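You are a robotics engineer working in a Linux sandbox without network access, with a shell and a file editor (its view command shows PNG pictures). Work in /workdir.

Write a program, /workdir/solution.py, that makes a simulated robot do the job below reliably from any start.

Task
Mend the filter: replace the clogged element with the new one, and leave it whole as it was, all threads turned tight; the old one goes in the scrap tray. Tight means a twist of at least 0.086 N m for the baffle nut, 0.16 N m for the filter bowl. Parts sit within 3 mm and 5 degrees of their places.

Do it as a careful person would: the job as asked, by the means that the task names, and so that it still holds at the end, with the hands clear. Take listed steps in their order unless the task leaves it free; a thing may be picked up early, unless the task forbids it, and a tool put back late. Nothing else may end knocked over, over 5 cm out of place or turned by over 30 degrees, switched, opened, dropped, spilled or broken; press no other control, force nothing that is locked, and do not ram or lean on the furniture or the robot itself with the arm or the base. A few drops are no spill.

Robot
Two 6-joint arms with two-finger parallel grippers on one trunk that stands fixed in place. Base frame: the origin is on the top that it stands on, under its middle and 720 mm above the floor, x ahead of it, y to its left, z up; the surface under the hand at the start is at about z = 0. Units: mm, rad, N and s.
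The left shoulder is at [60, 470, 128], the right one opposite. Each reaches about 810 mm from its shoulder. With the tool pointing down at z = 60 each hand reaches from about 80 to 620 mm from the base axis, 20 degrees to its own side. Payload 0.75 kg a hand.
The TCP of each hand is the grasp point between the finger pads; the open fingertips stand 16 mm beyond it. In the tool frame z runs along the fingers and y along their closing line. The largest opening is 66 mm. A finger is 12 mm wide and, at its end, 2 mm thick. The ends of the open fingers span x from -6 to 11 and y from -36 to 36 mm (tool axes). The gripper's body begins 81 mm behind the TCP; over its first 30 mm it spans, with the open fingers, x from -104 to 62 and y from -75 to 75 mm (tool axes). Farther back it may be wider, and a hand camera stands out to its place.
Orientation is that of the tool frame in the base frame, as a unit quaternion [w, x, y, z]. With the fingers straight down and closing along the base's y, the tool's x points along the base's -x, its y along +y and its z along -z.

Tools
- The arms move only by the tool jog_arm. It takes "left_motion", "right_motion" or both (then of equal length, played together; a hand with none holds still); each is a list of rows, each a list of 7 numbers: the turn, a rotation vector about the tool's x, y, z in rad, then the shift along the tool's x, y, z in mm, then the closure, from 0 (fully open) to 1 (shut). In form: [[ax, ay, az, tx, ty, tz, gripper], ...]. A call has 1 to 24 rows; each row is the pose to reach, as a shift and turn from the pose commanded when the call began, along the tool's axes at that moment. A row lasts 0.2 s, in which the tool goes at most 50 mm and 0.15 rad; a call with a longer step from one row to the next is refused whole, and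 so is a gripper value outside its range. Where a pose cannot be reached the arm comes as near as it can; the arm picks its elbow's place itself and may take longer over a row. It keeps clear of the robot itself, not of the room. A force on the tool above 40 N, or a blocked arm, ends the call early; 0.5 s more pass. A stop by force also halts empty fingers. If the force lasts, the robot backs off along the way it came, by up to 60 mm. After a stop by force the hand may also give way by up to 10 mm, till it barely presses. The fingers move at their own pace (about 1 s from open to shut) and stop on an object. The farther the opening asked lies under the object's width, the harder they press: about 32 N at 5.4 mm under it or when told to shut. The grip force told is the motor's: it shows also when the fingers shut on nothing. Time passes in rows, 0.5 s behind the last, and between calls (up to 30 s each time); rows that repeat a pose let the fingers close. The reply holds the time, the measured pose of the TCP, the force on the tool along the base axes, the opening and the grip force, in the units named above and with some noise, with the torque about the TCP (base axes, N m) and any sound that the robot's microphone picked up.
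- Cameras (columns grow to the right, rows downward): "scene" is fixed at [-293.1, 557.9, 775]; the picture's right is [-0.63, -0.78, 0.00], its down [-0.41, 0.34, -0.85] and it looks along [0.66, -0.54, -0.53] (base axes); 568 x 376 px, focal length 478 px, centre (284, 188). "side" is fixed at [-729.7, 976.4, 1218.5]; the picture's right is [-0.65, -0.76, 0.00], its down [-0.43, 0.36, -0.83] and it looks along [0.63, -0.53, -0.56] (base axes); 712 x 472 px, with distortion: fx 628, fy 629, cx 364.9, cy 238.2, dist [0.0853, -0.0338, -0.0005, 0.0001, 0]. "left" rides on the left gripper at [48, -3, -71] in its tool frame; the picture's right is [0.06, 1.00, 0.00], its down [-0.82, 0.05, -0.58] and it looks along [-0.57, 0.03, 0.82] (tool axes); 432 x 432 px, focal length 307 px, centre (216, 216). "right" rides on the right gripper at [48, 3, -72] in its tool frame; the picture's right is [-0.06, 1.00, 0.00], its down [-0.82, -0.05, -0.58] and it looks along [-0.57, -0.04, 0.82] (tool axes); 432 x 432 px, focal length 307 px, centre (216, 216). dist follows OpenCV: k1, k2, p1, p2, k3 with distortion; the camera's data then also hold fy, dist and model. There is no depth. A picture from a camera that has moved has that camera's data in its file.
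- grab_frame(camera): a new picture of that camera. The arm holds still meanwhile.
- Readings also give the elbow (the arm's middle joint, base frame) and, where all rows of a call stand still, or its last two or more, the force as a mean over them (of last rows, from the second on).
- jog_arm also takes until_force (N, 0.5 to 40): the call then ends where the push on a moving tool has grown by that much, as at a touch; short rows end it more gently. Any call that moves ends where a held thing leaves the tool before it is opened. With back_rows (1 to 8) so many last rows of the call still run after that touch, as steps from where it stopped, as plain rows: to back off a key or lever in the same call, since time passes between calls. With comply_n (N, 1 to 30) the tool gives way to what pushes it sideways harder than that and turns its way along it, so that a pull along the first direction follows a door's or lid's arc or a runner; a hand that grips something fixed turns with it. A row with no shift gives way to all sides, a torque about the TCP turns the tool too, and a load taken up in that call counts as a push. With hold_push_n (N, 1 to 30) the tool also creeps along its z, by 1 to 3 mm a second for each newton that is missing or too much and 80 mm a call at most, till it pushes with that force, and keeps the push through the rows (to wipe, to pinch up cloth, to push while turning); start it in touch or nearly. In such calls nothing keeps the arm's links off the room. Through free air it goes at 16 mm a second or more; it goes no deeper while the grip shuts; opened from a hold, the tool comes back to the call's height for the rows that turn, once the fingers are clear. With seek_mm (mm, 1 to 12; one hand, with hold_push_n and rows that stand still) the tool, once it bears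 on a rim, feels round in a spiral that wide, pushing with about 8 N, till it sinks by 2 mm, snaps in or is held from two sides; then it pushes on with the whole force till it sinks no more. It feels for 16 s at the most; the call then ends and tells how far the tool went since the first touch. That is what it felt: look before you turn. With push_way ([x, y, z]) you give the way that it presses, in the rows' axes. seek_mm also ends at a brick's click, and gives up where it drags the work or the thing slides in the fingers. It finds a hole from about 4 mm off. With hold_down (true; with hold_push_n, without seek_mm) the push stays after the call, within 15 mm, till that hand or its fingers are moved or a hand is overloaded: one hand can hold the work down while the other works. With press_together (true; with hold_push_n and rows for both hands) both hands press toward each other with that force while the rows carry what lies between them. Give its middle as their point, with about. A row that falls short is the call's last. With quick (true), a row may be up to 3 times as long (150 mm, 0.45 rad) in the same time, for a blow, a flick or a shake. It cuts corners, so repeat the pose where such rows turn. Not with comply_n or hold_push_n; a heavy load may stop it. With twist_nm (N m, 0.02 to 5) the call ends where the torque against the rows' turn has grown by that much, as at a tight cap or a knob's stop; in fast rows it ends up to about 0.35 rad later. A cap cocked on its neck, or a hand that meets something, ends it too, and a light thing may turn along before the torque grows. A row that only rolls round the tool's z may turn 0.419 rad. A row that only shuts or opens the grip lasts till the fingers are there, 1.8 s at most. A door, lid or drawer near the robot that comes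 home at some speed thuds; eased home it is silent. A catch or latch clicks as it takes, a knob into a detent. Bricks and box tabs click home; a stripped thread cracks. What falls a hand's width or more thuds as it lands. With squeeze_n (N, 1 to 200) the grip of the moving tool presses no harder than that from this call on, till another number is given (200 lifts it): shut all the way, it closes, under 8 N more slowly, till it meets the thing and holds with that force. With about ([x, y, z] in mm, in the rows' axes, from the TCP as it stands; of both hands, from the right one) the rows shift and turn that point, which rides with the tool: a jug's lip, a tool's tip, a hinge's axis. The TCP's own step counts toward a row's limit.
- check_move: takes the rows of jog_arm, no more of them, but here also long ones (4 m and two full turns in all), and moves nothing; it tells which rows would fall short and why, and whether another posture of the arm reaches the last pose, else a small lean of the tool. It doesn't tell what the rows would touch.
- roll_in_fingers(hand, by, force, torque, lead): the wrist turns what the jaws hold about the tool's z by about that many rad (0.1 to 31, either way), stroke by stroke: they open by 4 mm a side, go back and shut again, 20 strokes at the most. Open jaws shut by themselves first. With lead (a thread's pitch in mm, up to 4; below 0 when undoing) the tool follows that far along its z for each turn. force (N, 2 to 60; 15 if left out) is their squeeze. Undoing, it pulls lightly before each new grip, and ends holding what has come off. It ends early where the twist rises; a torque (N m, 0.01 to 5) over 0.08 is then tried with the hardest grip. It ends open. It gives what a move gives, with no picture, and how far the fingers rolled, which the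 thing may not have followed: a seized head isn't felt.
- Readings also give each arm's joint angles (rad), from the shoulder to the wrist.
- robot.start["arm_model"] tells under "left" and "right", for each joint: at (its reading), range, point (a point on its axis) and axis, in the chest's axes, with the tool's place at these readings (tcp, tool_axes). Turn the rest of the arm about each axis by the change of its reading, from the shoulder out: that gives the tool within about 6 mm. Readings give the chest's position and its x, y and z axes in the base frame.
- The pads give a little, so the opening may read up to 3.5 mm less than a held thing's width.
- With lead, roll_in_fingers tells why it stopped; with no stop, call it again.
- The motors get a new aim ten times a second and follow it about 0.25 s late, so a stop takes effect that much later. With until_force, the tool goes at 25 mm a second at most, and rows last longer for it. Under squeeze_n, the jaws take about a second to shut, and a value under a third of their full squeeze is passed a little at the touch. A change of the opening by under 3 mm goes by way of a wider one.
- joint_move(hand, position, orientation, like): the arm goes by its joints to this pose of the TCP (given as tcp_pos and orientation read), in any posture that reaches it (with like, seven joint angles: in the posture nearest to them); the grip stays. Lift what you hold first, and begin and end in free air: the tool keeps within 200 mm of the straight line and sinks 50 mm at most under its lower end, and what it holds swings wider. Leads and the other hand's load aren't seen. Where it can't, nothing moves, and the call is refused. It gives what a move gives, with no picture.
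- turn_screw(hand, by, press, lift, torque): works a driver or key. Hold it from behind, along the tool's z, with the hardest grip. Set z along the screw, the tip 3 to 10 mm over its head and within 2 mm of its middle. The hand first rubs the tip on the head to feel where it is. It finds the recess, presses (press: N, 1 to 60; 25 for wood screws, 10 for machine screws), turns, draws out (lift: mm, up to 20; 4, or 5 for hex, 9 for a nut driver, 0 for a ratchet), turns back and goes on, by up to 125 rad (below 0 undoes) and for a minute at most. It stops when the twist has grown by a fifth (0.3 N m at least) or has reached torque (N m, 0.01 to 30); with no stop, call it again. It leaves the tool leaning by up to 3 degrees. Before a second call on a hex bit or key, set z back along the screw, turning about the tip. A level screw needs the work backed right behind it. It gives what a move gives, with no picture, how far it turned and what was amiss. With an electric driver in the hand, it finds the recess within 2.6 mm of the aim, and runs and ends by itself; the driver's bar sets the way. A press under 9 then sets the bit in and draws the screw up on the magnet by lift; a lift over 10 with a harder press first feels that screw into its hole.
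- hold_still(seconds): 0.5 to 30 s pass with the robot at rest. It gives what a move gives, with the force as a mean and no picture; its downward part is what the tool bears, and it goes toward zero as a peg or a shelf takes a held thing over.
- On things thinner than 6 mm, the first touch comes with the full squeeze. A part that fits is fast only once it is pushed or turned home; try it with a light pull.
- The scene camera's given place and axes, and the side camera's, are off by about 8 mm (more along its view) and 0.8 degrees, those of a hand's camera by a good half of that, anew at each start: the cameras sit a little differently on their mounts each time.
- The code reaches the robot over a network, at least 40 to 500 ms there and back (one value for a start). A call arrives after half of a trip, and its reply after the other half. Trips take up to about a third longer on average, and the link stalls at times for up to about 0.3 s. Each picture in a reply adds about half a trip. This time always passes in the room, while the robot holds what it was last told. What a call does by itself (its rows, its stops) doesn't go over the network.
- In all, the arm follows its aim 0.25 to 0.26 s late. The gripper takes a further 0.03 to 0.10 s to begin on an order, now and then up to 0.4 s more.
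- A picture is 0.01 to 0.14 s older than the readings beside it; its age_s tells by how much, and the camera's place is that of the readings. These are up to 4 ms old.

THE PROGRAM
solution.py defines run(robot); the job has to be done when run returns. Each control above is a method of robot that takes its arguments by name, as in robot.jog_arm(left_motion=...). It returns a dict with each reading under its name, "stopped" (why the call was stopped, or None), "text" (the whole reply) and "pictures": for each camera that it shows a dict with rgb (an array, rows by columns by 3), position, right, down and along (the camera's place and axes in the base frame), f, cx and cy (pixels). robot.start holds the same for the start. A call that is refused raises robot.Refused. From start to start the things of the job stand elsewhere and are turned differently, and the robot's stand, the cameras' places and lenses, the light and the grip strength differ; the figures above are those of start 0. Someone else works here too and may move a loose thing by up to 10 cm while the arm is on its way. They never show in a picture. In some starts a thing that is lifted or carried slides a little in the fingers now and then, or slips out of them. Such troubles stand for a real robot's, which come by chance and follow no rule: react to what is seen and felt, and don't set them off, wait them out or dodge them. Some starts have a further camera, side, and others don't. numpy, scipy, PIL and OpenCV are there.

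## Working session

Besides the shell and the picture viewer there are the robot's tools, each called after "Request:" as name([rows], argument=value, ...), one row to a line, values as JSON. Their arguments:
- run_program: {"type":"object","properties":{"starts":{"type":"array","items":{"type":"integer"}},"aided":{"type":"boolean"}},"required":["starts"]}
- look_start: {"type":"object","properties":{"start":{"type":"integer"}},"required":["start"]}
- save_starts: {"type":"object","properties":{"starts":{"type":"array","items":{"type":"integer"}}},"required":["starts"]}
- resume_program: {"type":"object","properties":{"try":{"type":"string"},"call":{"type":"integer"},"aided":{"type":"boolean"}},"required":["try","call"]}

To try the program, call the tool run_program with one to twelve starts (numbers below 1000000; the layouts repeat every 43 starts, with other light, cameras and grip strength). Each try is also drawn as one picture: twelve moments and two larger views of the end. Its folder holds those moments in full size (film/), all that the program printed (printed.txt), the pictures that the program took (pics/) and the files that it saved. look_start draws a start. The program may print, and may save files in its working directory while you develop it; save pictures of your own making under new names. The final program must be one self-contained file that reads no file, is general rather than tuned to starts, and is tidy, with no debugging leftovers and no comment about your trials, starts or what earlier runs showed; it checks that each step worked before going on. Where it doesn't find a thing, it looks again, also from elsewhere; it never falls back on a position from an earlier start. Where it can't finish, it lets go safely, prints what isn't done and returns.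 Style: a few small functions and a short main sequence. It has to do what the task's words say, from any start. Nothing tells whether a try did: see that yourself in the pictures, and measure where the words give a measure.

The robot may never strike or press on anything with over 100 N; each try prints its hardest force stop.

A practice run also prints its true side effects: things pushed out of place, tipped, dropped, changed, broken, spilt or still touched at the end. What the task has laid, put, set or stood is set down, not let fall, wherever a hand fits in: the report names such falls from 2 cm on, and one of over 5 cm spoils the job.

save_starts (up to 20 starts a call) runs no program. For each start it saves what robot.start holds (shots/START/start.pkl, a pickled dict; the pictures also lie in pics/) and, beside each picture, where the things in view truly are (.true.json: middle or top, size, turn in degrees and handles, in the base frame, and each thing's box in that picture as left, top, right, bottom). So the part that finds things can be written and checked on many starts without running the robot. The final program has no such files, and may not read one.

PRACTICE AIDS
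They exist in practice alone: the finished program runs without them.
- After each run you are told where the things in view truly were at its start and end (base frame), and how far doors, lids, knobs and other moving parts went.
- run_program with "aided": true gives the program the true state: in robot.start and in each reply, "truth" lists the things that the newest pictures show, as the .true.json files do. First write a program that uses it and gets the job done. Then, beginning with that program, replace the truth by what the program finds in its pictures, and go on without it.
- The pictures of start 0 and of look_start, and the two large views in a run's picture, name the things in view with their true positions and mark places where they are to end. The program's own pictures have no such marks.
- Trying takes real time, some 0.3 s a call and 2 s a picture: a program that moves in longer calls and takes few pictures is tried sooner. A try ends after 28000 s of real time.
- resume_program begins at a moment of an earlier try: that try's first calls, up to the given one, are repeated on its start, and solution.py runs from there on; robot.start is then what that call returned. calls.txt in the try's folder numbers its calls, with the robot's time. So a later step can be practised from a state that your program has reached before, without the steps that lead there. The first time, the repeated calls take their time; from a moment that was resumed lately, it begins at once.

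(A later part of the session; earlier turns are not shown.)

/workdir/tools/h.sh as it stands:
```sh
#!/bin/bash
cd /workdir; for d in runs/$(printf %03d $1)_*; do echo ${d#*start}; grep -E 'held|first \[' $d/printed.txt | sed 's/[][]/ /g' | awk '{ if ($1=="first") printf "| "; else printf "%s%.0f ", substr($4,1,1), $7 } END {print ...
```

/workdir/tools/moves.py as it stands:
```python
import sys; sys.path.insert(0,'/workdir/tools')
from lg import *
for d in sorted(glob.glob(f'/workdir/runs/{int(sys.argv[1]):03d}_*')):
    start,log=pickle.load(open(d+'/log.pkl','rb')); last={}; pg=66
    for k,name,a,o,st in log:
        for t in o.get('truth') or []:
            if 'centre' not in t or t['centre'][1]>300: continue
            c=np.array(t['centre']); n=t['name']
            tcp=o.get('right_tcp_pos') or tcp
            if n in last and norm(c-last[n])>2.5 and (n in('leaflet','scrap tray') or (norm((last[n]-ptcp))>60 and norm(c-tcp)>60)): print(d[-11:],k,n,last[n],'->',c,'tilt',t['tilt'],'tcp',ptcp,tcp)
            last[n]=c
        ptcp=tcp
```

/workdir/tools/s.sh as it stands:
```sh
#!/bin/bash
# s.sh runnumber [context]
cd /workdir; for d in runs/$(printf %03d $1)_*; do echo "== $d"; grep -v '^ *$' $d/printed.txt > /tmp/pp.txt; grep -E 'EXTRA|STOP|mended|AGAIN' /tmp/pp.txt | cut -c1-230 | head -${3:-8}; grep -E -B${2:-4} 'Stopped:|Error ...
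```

Request:
run_program(starts=[55,56,57,58,59,60,61,62,63,64,65,66], aided=true)

```text
start 55: the program ran to its end; ended at 833 s after 468 calls; force stops 0; side effects: none; picture: runs/041_start55/film.png
truly, at the start (base frame, mm): element middle [384.0, -60.0, 20.0], turned 23.0 degrees; baffle nut middle [283.0, -70.0, 102.0], turned -90.0 degrees; filter bowl middle [283.0, -70.0, 89.0], turned -90.0 degrees; clogged element middle [283.0, -70.0, 74.0], turned -90.0 degrees; scrap tray top [330.0, -219.0, 4.0], turned 89.0 degrees; finished rotor middle [318.0, 490.0, 95.0], turned -90.0 degrees; scrap tray middle [330.0, -219.0, 10.0], turned 89.0 degrees; aluminium sleeve middle [283.0, 320.0, 21.0], turned -90.0 degrees; steel hub middle [458.0, 571.0, 28.0], turned -90.0 degrees; moulded carrier middle [428.0, 320.0, 24.0], turned -90.0 degrees; yellow tray middle [308.0, 680.0, 10.0], turned -90.0 degrees; leaflet middle [562.0, -39.0, 133.0], turned -82.0 degrees; leaflet middle [631.0, 530.0, 133.0], turned -90.0 degrees
truly, at the end (base frame, mm): element middle [284.0, -70.0, 74.0], turned 76.0 degrees; baffle nut middle [283.0, -70.0, 102.0], turned 18.0 degrees; filter bowl middle [283.0, -70.0, 89.0], turned 157.0 degrees; clogged element middle [333.0, -217.0, 24.0], turned -108.0 degrees; scrap tray top [330.0, -219.0, 4.0], turned 89.0 degrees; finished rotor middle [318.0, 490.0, 95.0], turned -90.0 degrees; scrap tray middle [330.0, -219.0, 10.0], turned 89.0 degrees; leaflet middle [562.0, -39.0, 133.0], turned -82.0 degrees; aluminium sleeve middle [283.0, 320.0, 21.0], turned -90.0 degrees; steel hub middle [458.0, 571.0, 28.0], turned -90.0 degrees; moulded carrier middle [428.0, 320.0, 24.0], turned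 -90.0 degrees; yellow tray middle [308.0, 680.0, 10.0], turned -90.0 degrees; leaflet middle [631.0, 530.0, 133.0], turned -90.0 degrees

start 56: the program ran to its end; ended at 899 s after 477 calls; force stops 0; side effects: none; picture: runs/041_start56/film.png
truly, at the start (base frame, mm): element middle [208.0, 43.0, 20.0], turned -105.0 degrees; baffle nut middle [283.0, -70.0, 102.0], turned -90.0 degrees; filter bowl middle [283.0, -70.0, 89.0], turned -90.0 degrees; clogged element middle [283.0, -70.0, 74.0], turned -90.0 degrees; scrap tray top [328.0, -340.0, 4.0], turned -90.0 degrees; finished rotor middle [318.0, 490.0, 95.0], turned -90.0 degrees; steel hub middle [458.0, 571.0, 28.0], turned -90.0 degrees; scrap tray middle [328.0, -340.0, 10.0], turned -90.0 degrees; leaflet middle [632.0, 530.0, 133.0], turned -90.0 degrees; moulded carrier middle [428.0, 320.0, 24.0], turned -90.0 degrees; aluminium sleeve middle [283.0, 320.0, 21.0], turned -90.0 degrees; yellow tray middle [308.0, 680.0, 10.0], turned -90.0 degrees; leaflet middle [555.0, -106.0, 133.0], turned -86.0 degrees
truly, at the end (base frame, mm): element middle [284.0, -70.0, 74.0], turned -118.0 degrees; baffle nut middle [283.0, -70.0, 102.0], turned 47.0 degrees; filter bowl middle [283.0, -70.0, 89.0], turned 166.0 degrees; clogged element middle [331.0, -340.0, 24.0], turned -125.0 degrees; scrap tray top [328.0, -340.0, 4.0], turned -90.0 degrees; finished rotor middle [318.0, 490.0, 95.0], turned -90.0 degrees; leaflet middle [555.0, -106.0, 133.0], turned -86.0 degrees; steel hub middle [458.0, 571.0, 28.0], turned -90.0 degrees; leaflet middle [632.0, 530.0, 133.0], turned -90.0 degrees; moulded carrier middle [428.0, 320.0, 24.0], turned -90.0 degrees; scrap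 tray middle [328.0, -340.0, 10.0], turned -90.0 degrees; aluminium sleeve middle [283.0, 320.0, 21.0], turned -90.0 degrees; yellow tray middle [308.0, 680.0, 10.0], turned -90.0 degrees

start 57: the program ran to its end; ended at 887 s after 495 calls; force stops 0; side effects: none; picture: runs/041_start57/film.png
truly, at the start (base frame, mm): element middle [163.0, -70.0, 20.0], turned 126.0 degrees; baffle nut middle [283.0, -70.0, 102.0], turned -90.0 degrees; filter bowl middle [283.0, -70.0, 89.0], turned -90.0 degrees; clogged element middle [283.0, -70.0, 74.0], turned -90.0 degrees; scrap tray top [377.0, -204.0, 4.0], turned 145.0 degrees; finished rotor middle [318.0, 490.0, 95.0], turned -90.0 degrees; steel hub middle [458.0, 571.0, 28.0], turned -90.0 degrees; moulded carrier middle [428.0, 320.0, 24.0], turned -90.0 degrees; leaflet middle [632.0, 530.0, 133.0], turned -90.0 degrees; aluminium sleeve middle [283.0, 320.0, 21.0], turned -90.0 degrees; scrap tray middle [377.0, -204.0, 10.0], turned 145.0 degrees; yellow tray middle [308.0, 680.0, 10.0], turned -90.0 degrees; leaflet middle [597.0, -184.0, 133.0], turned -86.0 degrees
truly, at the end (base frame, mm): element middle [283.0, -69.0, 74.0], turned 110.0 degrees; baffle nut middle [283.0, -70.0, 102.0], turned 7.0 degrees; filter bowl middle [283.0, -70.0, 89.0], turned 168.0 degrees; clogged element middle [379.0, -201.0, 24.0], turned -111.0 degrees; finished rotor middle [318.0, 490.0, 95.0], turned -90.0 degrees; scrap tray middle [377.0, -204.0, 10.0], turned 145.0 degrees; steel hub middle [458.0, 571.0, 28.0], turned -90.0 degrees; moulded carrier middle [428.0, 320.0, 24.0], turned -90.0 degrees; leaflet middle [632.0, 530.0, 133.0], turned -90.0 degrees; aluminium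 sleeve middle [283.0, 320.0, 21.0], turned -90.0 degrees; leaflet middle [597.0, -184.0, 133.0], turned -86.0 degrees; yellow tray middle [308.0, 680.0, 10.0], turned -90.0 degrees

start 58: the program ran to its end; ended at 796 s after 447 calls; force stops 0; side effects: none; picture: runs/041_start58/film.png
truly, at the start (base frame, mm): element middle [350.0, -28.0, 20.0], turned 79.0 degrees; baffle nut middle [283.0, -120.0, 102.0], turned -90.0 degrees; filter bowl middle [283.0, -120.0, 89.0], turned -90.0 degrees; clogged element middle [283.0, -120.0, 74.0], turned -90.0 degrees; scrap tray top [243.0, -282.0, 4.0], turned -110.0 degrees; finished rotor middle [318.0, 440.0, 95.0], turned -90.0 degrees; steel hub middle [458.0, 521.0, 28.0], turned -90.0 degrees; scrap tray middle [243.0, -282.0, 10.0], turned -110.0 degrees; yellow tray middle [308.0, 630.0, 10.0], turned -90.0 degrees; aluminium sleeve middle [283.0, 270.0, 21.0], turned -90.0 degrees; moulded carrier middle [428.0, 270.0, 24.0], turned -90.0 degrees; leaflet middle [632.0, 480.0, 133.0], turned -90.0 degrees; leaflet middle [585.0, -106.0, 133.0], turned -102.0 degrees
truly, at the end (base frame, mm): element middle [284.0, -120.0, 74.0], turned 69.0 degrees; baffle nut middle [283.0, -120.0, 102.0], turned 26.0 degrees; filter bowl middle [283.0, -120.0, 89.0], turned 171.0 degrees; clogged element middle [247.0, -279.0, 24.0], turned -101.0 degrees; scrap tray top [243.0, -282.0, 4.0], turned -110.0 degrees; finished rotor middle [318.0, 440.0, 95.0], turned -90.0 degrees; scrap tray middle [243.0, -282.0, 10.0], turned -110.0 degrees; leaflet middle [585.0, -106.0, 133.0], turned -102.0 degrees; steel hub middle [458.0, 521.0, 28.0], turned -90.0 degrees; yellow tray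 middle [308.0, 630.0, 10.0], turned -90.0 degrees; aluminium sleeve middle [283.0, 270.0, 21.0], turned -90.0 degrees; moulded carrier middle [428.0, 270.0, 24.0], turned -90.0 degrees; leaflet middle [632.0, 480.0, 133.0], turned -90.0 degrees

start 59: the program ran to its end; ended at 856 s after 461 calls; force stops 0; side effects: none; picture: runs/041_start59/film.png
truly, at the start (base frame, mm): element middle [143.0, -84.0, 20.0], turned 114.0 degrees; baffle nut middle [233.0, -120.0, 102.0], turned -90.0 degrees; filter bowl middle [233.0, -120.0, 89.0], turned -90.0 degrees; clogged element middle [233.0, -120.0, 74.0], turned -90.0 degrees; scrap tray top [144.0, -239.0, 4.0], turned 78.0 degrees; finished rotor middle [268.0, 440.0, 95.0], turned -90.0 degrees; steel hub middle [408.0, 521.0, 28.0], turned -90.0 degrees; yellow tray middle [258.0, 630.0, 10.0], turned -90.0 degrees; leaflet middle [582.0, 480.0, 133.0], turned -90.0 degrees; aluminium sleeve middle [233.0, 270.0, 21.0], turned -90.0 degrees; moulded carrier middle [378.0, 270.0, 24.0], turned -90.0 degrees; leaflet middle [498.0, -189.0, 133.0], turned -79.0 degrees; scrap tray middle [144.0, -239.0, 10.0], turned 78.0 degrees
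truly, at the end (base frame, mm): element middle [234.0, -120.0, 74.0], turned 167.0 degrees; baffle nut middle [233.0, -120.0, 102.0], turned 21.0 degrees; filter bowl middle [233.0, -120.0, 89.0], turned 154.0 degrees; clogged element middle [149.0, -236.0, 24.0], turned -84.0 degrees; scrap tray top [144.0, -238.0, 4.0], turned 78.0 degrees; finished rotor middle [268.0, 440.0, 95.0], turned -90.0 degrees; scrap tray middle [144.0, -238.0, 10.0], turned 78.0 degrees; leaflet middle [498.0, -189.0, 133.0], turned -79.0 degrees; steel hub middle [408.0, 521.0, 28.0], turned -90.0 degrees; yellow tray middle [258.0, 630.0, 10.0], turned -90.0 degrees; leaflet middle [582.0, 480.0, 133.0], turned -90.0 degrees; aluminium sleeve middle [233.0, 270.0, 21.0], turned -90.0 degrees; moulded carrier middle [378.0, 270.0, 24.0], turned -90.0 degrees

start 60: the program ran to its end; ended at 819 s after 459 calls; force stops 0; side effects: none; picture: runs/041_start60/film.png
truly, at the start (base frame, mm): element middle [172.0, -107.0, 20.0], turned -128.0 degrees; baffle nut middle [283.0, -70.0, 102.0], turned -90.0 degrees; filter bowl middle [283.0, -70.0, 89.0], turned -90.0 degrees; clogged element middle [283.0, -70.0, 74.0], turned -90.0 degrees; scrap tray top [328.0, -340.0, 4.0], turned -90.0 degrees; finished rotor middle [318.0, 490.0, 95.0], turned -90.0 degrees; steel hub middle [458.0, 571.0, 28.0], turned -90.0 degrees; scrap tray middle [328.0, -340.0, 10.0], turned -90.0 degrees; moulded carrier middle [428.0, 320.0, 24.0], turned -90.0 degrees; leaflet middle [631.0, 530.0, 133.0], turned -90.0 degrees; aluminium sleeve middle [283.0, 320.0, 21.0], turned -90.0 degrees; yellow tray middle [308.0, 680.0, 10.0], turned -90.0 degrees
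truly, at the end (base frame, mm): element middle [284.0, -70.0, 74.0], turned -132.0 degrees; baffle nut middle [283.0, -70.0, 102.0], turned 18.0 degrees; filter bowl middle [283.0, -70.0, 89.0], turned 166.0 degrees; clogged element middle [331.0, -337.0, 24.0], turned -125.0 degrees; scrap tray top [329.0, -340.0, 4.0], turned -90.0 degrees; finished rotor middle [318.0, 490.0, 95.0], turned -90.0 degrees; steel hub middle [458.0, 571.0, 28.0], turned -90.0 degrees; moulded carrier middle [428.0, 320.0, 24.0], turned -90.0 degrees; leaflet middle [631.0, 530.0, 133.0], turned -90.0 degrees; aluminium sleeve middle [283.0, 320.0, 21.0], turned -90.0 degrees; leaflet middle [600.0, -27.0, 133.0], turned -96.0 degrees; scrap tray middle [329.0, -340.0, 10.0], turned -90.0 degrees; yellow tray middle [308.0, 680.0, 10.0], turned -90.0 degrees

start 61: the program ran to its end; ended at 910 s after 467 calls; force stops 0; side effects: none; picture: runs/041_start61/film.png
truly, at the start (base frame, mm): element middle [351.0, -79.0, 20.0], turned -12.0 degrees; baffle nut middle [233.0, -70.0, 102.0], turned -90.0 degrees; filter bowl middle [233.0, -70.0, 89.0], turned -90.0 degrees; clogged element middle [233.0, -70.0, 74.0], turned -90.0 degrees; scrap tray top [314.0, -231.0, 4.0], turned -80.0 degrees; finished rotor middle [268.0, 490.0, 95.0], turned -90.0 degrees; steel hub middle [408.0, 571.0, 28.0], turned -90.0 degrees; aluminium sleeve middle [233.0, 320.0, 21.0], turned -90.0 degrees; moulded carrier middle [378.0, 320.0, 24.0], turned -90.0 degrees; leaflet middle [582.0, 530.0, 133.0], turned -90.0 degrees; yellow tray middle [258.0, 680.0, 10.0], turned -90.0 degrees; scrap tray middle [314.0, -231.0, 10.0], turned -80.0 degrees
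truly, at the end (base frame, mm): element middle [233.0, -70.0, 74.0], turned -74.0 degrees; baffle nut middle [233.0, -70.0, 102.0], turned 22.0 degrees; filter bowl middle [233.0, -70.0, 89.0], turned 169.0 degrees; clogged element middle [318.0, -228.0, 24.0], turned -106.0 degrees; scrap tray top [314.0, -231.0, 4.0], turned -80.0 degrees; finished rotor middle [268.0, 490.0, 95.0], turned -90.0 degrees; scrap tray middle [314.0, -231.0, 10.0], turned -80.0 degrees; leaflet middle [532.0, -22.0, 133.0], turned -95.0 degrees; steel hub middle [408.0, 571.0, 28.0], turned -90.0 degrees; aluminium sleeve middle [233.0, 320.0, 21.0], turned -90.0 degrees; moulded carrier middle [378.0, 320.0, 24.0], turned -90.0 degrees; leaflet middle [582.0, 530.0, 133.0], turned -90.0 degrees; yellow tray middle [258.0, 680.0, 10.0], turned -90.0 degrees

start 62: the program ran to its end; ended at 960 s after 458 calls; force stops 0; side effects: none; picture: runs/041_start62/film.png
truly, at the start (base frame, mm): element middle [132.0, -213.0, 20.0], turned -51.0 degrees; baffle nut middle [233.0, -70.0, 102.0], turned -90.0 degrees; filter bowl middle [233.0, -70.0, 89.0], turned -90.0 degrees; clogged element middle [233.0, -70.0, 74.0], turned -90.0 degrees; scrap tray top [278.0, -340.0, 4.0], turned -90.0 degrees; finished rotor middle [268.0, 490.0, 95.0], turned -90.0 degrees; steel hub middle [408.0, 571.0, 28.0], turned -90.0 degrees; aluminium sleeve middle [233.0, 320.0, 21.0], turned -90.0 degrees; scrap tray middle [278.0, -340.0, 10.0], turned -90.0 degrees; moulded carrier middle [378.0, 320.0, 24.0], turned -90.0 degrees; leaflet middle [582.0, 530.0, 133.0], turned -90.0 degrees; yellow tray middle [258.0, 680.0, 10.0], turned -90.0 degrees
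truly, at the end (base frame, mm): element middle [233.0, -69.0, 74.0], turned -63.0 degrees; baffle nut middle [233.0, -70.0, 102.0], turned 22.0 degrees; filter bowl middle [233.0, -70.0, 89.0], turned 169.0 degrees; clogged element middle [282.0, -338.0, 24.0], turned -127.0 degrees; scrap tray top [278.0, -340.0, 4.0], turned -90.0 degrees; finished rotor middle [268.0, 490.0, 95.0], turned -90.0 degrees; steel hub middle [408.0, 571.0, 28.0], turned -90.0 degrees; scrap tray middle [278.0, -340.0, 10.0], turned -90.0 degrees; aluminium sleeve middle [233.0, 320.0, 21.0], turned -90.0 degrees; moulded carrier middle [378.0, 320.0, 24.0], turned -90.0 degrees; leaflet middle [566.0, -1.0, 133.0], turned -88.0 degrees; leaflet middle [582.0, 530.0, 133.0], turned -90.0 degrees; yellow tray middle [258.0, 680.0, 10.0], turned -90.0 degrees

start 63: the program ran to its end; ended at 882 s after 435 calls; force stops 0; side effects: none; picture: runs/041_start63/film.png
truly, at the start (base frame, mm): element middle [393.0, -80.0, 20.0], turned -30.0 degrees; baffle nut middle [283.0, -70.0, 102.0], turned -90.0 degrees; filter bowl middle [283.0, -70.0, 89.0], turned -90.0 degrees; clogged element middle [283.0, -70.0, 74.0], turned -90.0 degrees; scrap tray top [328.0, -340.0, 4.0], turned -90.0 degrees; finished rotor middle [318.0, 490.0, 95.0], turned -90.0 degrees; steel hub middle [458.0, 571.0, 28.0], turned -90.0 degrees; scrap tray middle [328.0, -340.0, 10.0], turned -90.0 degrees; moulded carrier middle [428.0, 320.0, 24.0], turned -90.0 degrees; leaflet middle [631.0, 530.0, 133.0], turned -90.0 degrees; aluminium sleeve middle [283.0, 320.0, 21.0], turned -90.0 degrees; yellow tray middle [308.0, 680.0, 10.0], turned -90.0 degrees; leaflet middle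 [629.0, -104.0, 133.0], turned -87.0 degrees
truly, at the end (base frame, mm): element middle [284.0, -70.0, 74.0], turned 33.0 degrees; baffle nut middle [283.0, -70.0, 102.0], turned 15.0 degrees; filter bowl middle [283.0, -70.0, 89.0], turned 168.0 degrees; clogged element middle [332.0, -340.0, 24.0], turned -125.0 degrees; scrap tray top [329.0, -340.0, 4.0], turned -90.0 degrees; finished rotor middle [318.0, 490.0, 95.0], turned -90.0 degrees; steel hub middle [458.0, 571.0, 28.0], turned -90.0 degrees; moulded carrier middle [428.0, 320.0, 24.0], turned -90.0 degrees; leaflet middle [631.0, 530.0, 133.0], turned -90.0 degrees; aluminium sleeve middle [283.0, 320.0, 21.0], turned -90.0 degrees; scrap tray middle [329.0, -340.0, 10.0], turned -90.0 degrees; yellow tray middle [308.0, 680.0, 10.0], turned -90.0 degrees; leaflet middle [629.0, -104.0, 133.0], turned -87.0 degrees

start 64: the program ran to its end; ended at 901 s after 481 calls; force stops 0; side effects: none; picture: runs/041_start64/film.png
truly, at the start (base frame, mm): element middle [337.0, 10.0, 20.0], turned 161.0 degrees; baffle nut middle [233.0, -20.0, 102.0], turned -90.0 degrees; filter bowl middle [233.0, -20.0, 89.0], turned -90.0 degrees; clogged element middle [233.0, -20.0, 74.0], turned -90.0 degrees; scrap tray top [278.0, -290.0, 4.0], turned -90.0 degrees; finished rotor middle [268.0, 540.0, 95.0], turned -90.0 degrees; aluminium sleeve middle [233.0, 370.0, 21.0], turned -90.0 degrees; moulded carrier middle [378.0, 370.0, 24.0], turned -90.0 degrees; steel hub middle [408.0, 621.0, 28.0], turned -90.0 degrees; scrap tray middle [278.0, -290.0, 10.0], turned -90.0 degrees; leaflet middle [582.0, 580.0, 133.0], turned -90.0 degrees; yellow tray middle [258.0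, 730.0, 10.0], turned -90.0 degrees
truly, at the end (base frame, mm): element middle [233.0, -19.0, 74.0], turned -173.0 degrees; baffle nut middle [233.0, -20.0, 102.0], turned 0.0 degrees; filter bowl middle [233.0, -20.0, 89.0], turned 172.0 degrees; clogged element middle [282.0, -289.0, 24.0], turned -120.0 degrees; scrap tray top [278.0, -290.0, 4.0], turned -90.0 degrees; finished rotor middle [268.0, 540.0, 95.0], turned -90.0 degrees; aluminium sleeve middle [233.0, 370.0, 21.0], turned -90.0 degrees; moulded carrier middle [378.0, 370.0, 24.0], turned -90.0 degrees; scrap tray middle [278.0, -290.0, 10.0], turned -90.0 degrees; leaflet middle [541.0, -121.0, 133.0], turned -98.0 degrees; steel hub middle [408.0, 621.0, 28.0], turned -90.0 degrees; leaflet middle [582.0, 580.0, 133.0], turned -90.0 degrees; yellow tray middle [258.0, 730.0, 10.0], turned -90.0 degrees

start 65: the program ran to its end; ended at 968 s after 480 calls; force stops 0; side effects: none; picture: runs/041_start65/film.png
truly, at the start (base frame, mm): element middle [177.0, -50.0, 20.0], turned 143.0 degrees; baffle nut middle [283.0, -70.0, 102.0], turned -90.0 degrees; filter bowl middle [283.0, -70.0, 89.0], turned -90.0 degrees; clogged element middle [283.0, -70.0, 74.0], turned -90.0 degrees; scrap tray top [328.0, -340.0, 4.0], turned -90.0 degrees; finished rotor middle [318.0, 490.0, 95.0], turned -90.0 degrees; aluminium sleeve middle [283.0, 320.0, 21.0], turned -90.0 degrees; scrap tray middle [328.0, -340.0, 10.0], turned -90.0 degrees; steel hub middle [458.0, 571.0, 28.0], turned -90.0 degrees; moulded carrier middle [428.0, 320.0, 24.0], turned -90.0 degrees; yellow tray middle [308.0, 680.0, 10.0], turned -90.0 degrees; leaflet middle [631.0, 530.0,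 133.0], turned -90.0 degrees
truly, at the end (base frame, mm): element middle [282.0, -70.0, 74.0], turned 43.0 degrees; baffle nut middle [283.0, -70.0, 102.0], turned 20.0 degrees; filter bowl middle [283.0, -70.0, 89.0], turned 159.0 degrees; clogged element middle [329.0, -337.0, 24.0], turned -125.0 degrees; scrap tray top [329.0, -340.0, 4.0], turned -90.0 degrees; finished rotor middle [318.0, 490.0, 95.0], turned -90.0 degrees; scrap tray middle [329.0, -340.0, 10.0], turned -90.0 degrees; aluminium sleeve middle [283.0, 320.0, 21.0], turned -90.0 degrees; steel hub middle [458.0, 571.0, 28.0], turned -90.0 degrees; leaflet middle [623.0, -69.0, 133.0], turned -91.0 degrees; moulded carrier middle [428.0, 320.0, 24.0], turned -90.0 degrees; yellow tray middle [308.0, 680.0, 10.0], turned -90.0 degrees; leaflet middle [631.0, 530.0, 133.0], turned -90.0 degrees

start 66: the program ran to its end; ended at 948 s after 468 calls; force stops 0; side effects: none; picture: runs/041_start66/film.png
truly, at the start (base frame, mm): element middle [101.0, -17.0, 20.0], turned -130.0 degrees; baffle nut middle [233.0, -20.0, 102.0], turned -90.0 degrees; filter bowl middle [233.0, -20.0, 89.0], turned -90.0 degrees; clogged element middle [233.0, -20.0, 74.0], turned -90.0 degrees; scrap tray top [278.0, -290.0, 4.0], turned -90.0 degrees; finished rotor middle [268.0, 540.0, 95.0], turned -90.0 degrees; aluminium sleeve middle [233.0, 370.0, 21.0], turned -90.0 degrees; moulded carrier middle [378.0, 370.0, 24.0], turned -90.0 degrees; steel hub middle [408.0, 621.0, 28.0], turned -90.0 degrees; scrap tray middle [278.0, -290.0, 10.0], turned -90.0 degrees; leaflet middle [582.0, 580.0, 133.0], turned -90.0 degrees; yellow tray middle [258.0, 730.0, 10.0],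 turned -90.0 degrees
truly, at the end (base frame, mm): element middle [233.0, -19.0, 74.0], turned 179.0 degrees; baffle nut middle [233.0, -20.0, 102.0], turned 22.0 degrees; filter bowl middle [233.0, -20.0, 89.0], turned 170.0 degrees; clogged element middle [280.0, -287.0, 24.0], turned -119.0 degrees; scrap tray top [278.0, -290.0, 4.0], turned -90.0 degrees; finished rotor middle [268.0, 540.0, 95.0], turned -90.0 degrees; leaflet middle [478.0, 29.0, 133.0], turned -86.0 degrees; aluminium sleeve middle [233.0, 370.0, 21.0], turned -90.0 degrees; moulded carrier middle [378.0, 370.0, 24.0], turned -90.0 degrees; scrap tray middle [278.0, -290.0, 10.0], turned -90.0 degrees; steel hub middle [408.0, 621.0, 28.0], turned -90.0 degrees; leaflet middle [582.0, 580.0, 133.0], turned -90.0 degrees; yellow tray middle [258.0, 730.0, 10.0], turned -90.0 degrees
```

```bash
cd /workdir; tools/s.sh 41 | grep -v -e '^==' -e mended; tools/h.sh 41; grep -H twists runs/041*/printed.txt | cut -c10-170 | grep -E 'start(55|56|59|65|64)'; python3 tools/moves.py 41
```

```text
55	b50 b50 b49 n22 n24 n24 e25 e25 e24 | e23 e23 e22 | n25 n25 n25 | b63 b63 b64 
56	b51 b51 b50 n23 n22 n22 e25 e25 e24 | e23 e23 e23 | n21 n21 n21 | b49 b49 b50 
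57	b50 b50 b49 n22 n21 n21 e23 e23 e22 | e23 e23 e23 | n23 n23 n23 | b49 b49 b49 b49 b49 b49 
58	b50 b50 b49 n21 n21 n21 e23 e23 e23 | e23 e23 e23 | n22 n22 n23 | b51 b51 b52 
59	b49 b49 b48 n21 n21 n21 e26 e25 e25 | e25 e26 e26 | n21 n21 n21 | b58 b57 b58 
60	b47 b53 b52 n23 n22 n22 e23 e23 e23 | e22 e22 e22 | n22 n22 n22 | b49 b49 b50 
61	b50 b49 b49 n22 n21 n21 e21 e21 e21 | e24 e24 e24 | n23 n23 n23 | b49 b50 b50 
62	b48 b48 b47 n20 n20 n20 e21 e21 e21 | e23 e23 e23 | n22 n22 n22 | b50 b51 b51 
63	b50 b50 b49 n22 n22 n22 e23 e23 e22 | e23 e23 e23 | n23 n23 n24 | b50 b50 b50 
64	b49 b49 b49 n23 n22 n22 e24 e24 e23 | e23 e23 e23 | n23 n23 n23 | b50 b50 b50 
65	b48 b48 b48 n22 n22 n21 e26 e26 e25 | e23 e23 e22 | n21 n21 n21 | b49 b50 b49 
66	b49 b49 b49 n23 n22 n22 e24 e24 e23 | e25 e25 e25 | n22 n22 n23 | b50 b51 b51 
start55/printed.txt:twists 0.21 [0.   0.   0.06 0.19 0.29 0.26]
start55/printed.txt:twists 0.38 [ 0.    0.   -0.11 -0.05  0.21  0.3   0.31  0.32  0.34  0.35  0.33  0.34  0.32  0.37  0.35  0.34  0.33  0.34  0.34  0.35  0.46  0
start56/printed.txt:twists 0.2 [0.   0.   0.02 0.06 0.14 0.18 0.2  0.19 0.24]
start56/printed.txt:twists 0.35 [ 0.    0.   -0.14 -0.02  0.23  0.25  0.25  0.24  0.27  0.26  0.3   0.3   0.32  0.32  0.33  0.31  0.33  0.31  0.31  0.28  0.42  0
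start59/printed.txt:twists 0.21 [0.   0.   0.01 0.04 0.19 0.23 0.24]
start59/printed.txt:twists 0.37 [ 0.    0.   -0.15 -0.    0.2   0.33  0.27  0.31  0.3   0.31  0.31  0.29  0.34  0.35  0.34  0.34  0.35  0.3   0.35  0.31  0.32  0
start64/printed.txt:twists 0.2 [ 0.    0.   -0.23  0.01  0.06  0.34  0.41]
start64/printed.txt:twists 0.37 [ 0.    0.   -0.14  0.01  0.28  0.3   0.37  0.3   0.29  0.35  0.31  0.35  0.38  0.34  0.38]
start65/printed.txt:twists 0.22 [0.   0.   0.02 0.11 0.17 0.15 0.2  0.26 0.22 0.22]
start65/printed.txt:twists 0.36 [ 0.    0.   -0.14 -0.03  0.22  0.27  0.33  0.26  0.32  0.32  0.33  0.27  0.37  0.39]
041_start55 369 filter bowl [ 169. -190.   47.] -> [ 175. -240.   47.] tilt 0 tcp [166.5, -195.1, 162.2] [166.4, -194.4, 129.0]
041_start56 278 baffle nut [140. -67.   8.] -> [173. -11.   8.] tilt 0 tcp [137.8, -70.1, 161.0] [140.0, -68.4, 50.9]
041_start56 279 baffle nut [173. -11.   8.] -> [187.  13.   8.] tilt 0 tcp [140.0, -68.4, 50.9] [138.5, -70.2, 49.8]
041_start57 234 element [163. -70.  20.] -> [ 99. -92.  20.] tilt 0 tcp [166.2, -68.5, 155.8] [166.4, -70.8, 68.3]
041_start57 235 element [ 99. -92.  20.] -> [ 83. -98.  20.] tilt 0 tcp [166.4, -70.8, 68.3] [166.4, -70.2, 68.5]
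041_start58 215 element [350. -28.  20.] -> [300.   1.  20.] tilt 0 tcp [348.8, -32.2, 158.7] [348.7, -32.0, 75.1]
041_start58 216 element [300.   1.  20.] -> [277.  13.  20.] tilt 0 tcp [348.7, -32.0, 75.1] [348.6, -32.1, 74.7]
```

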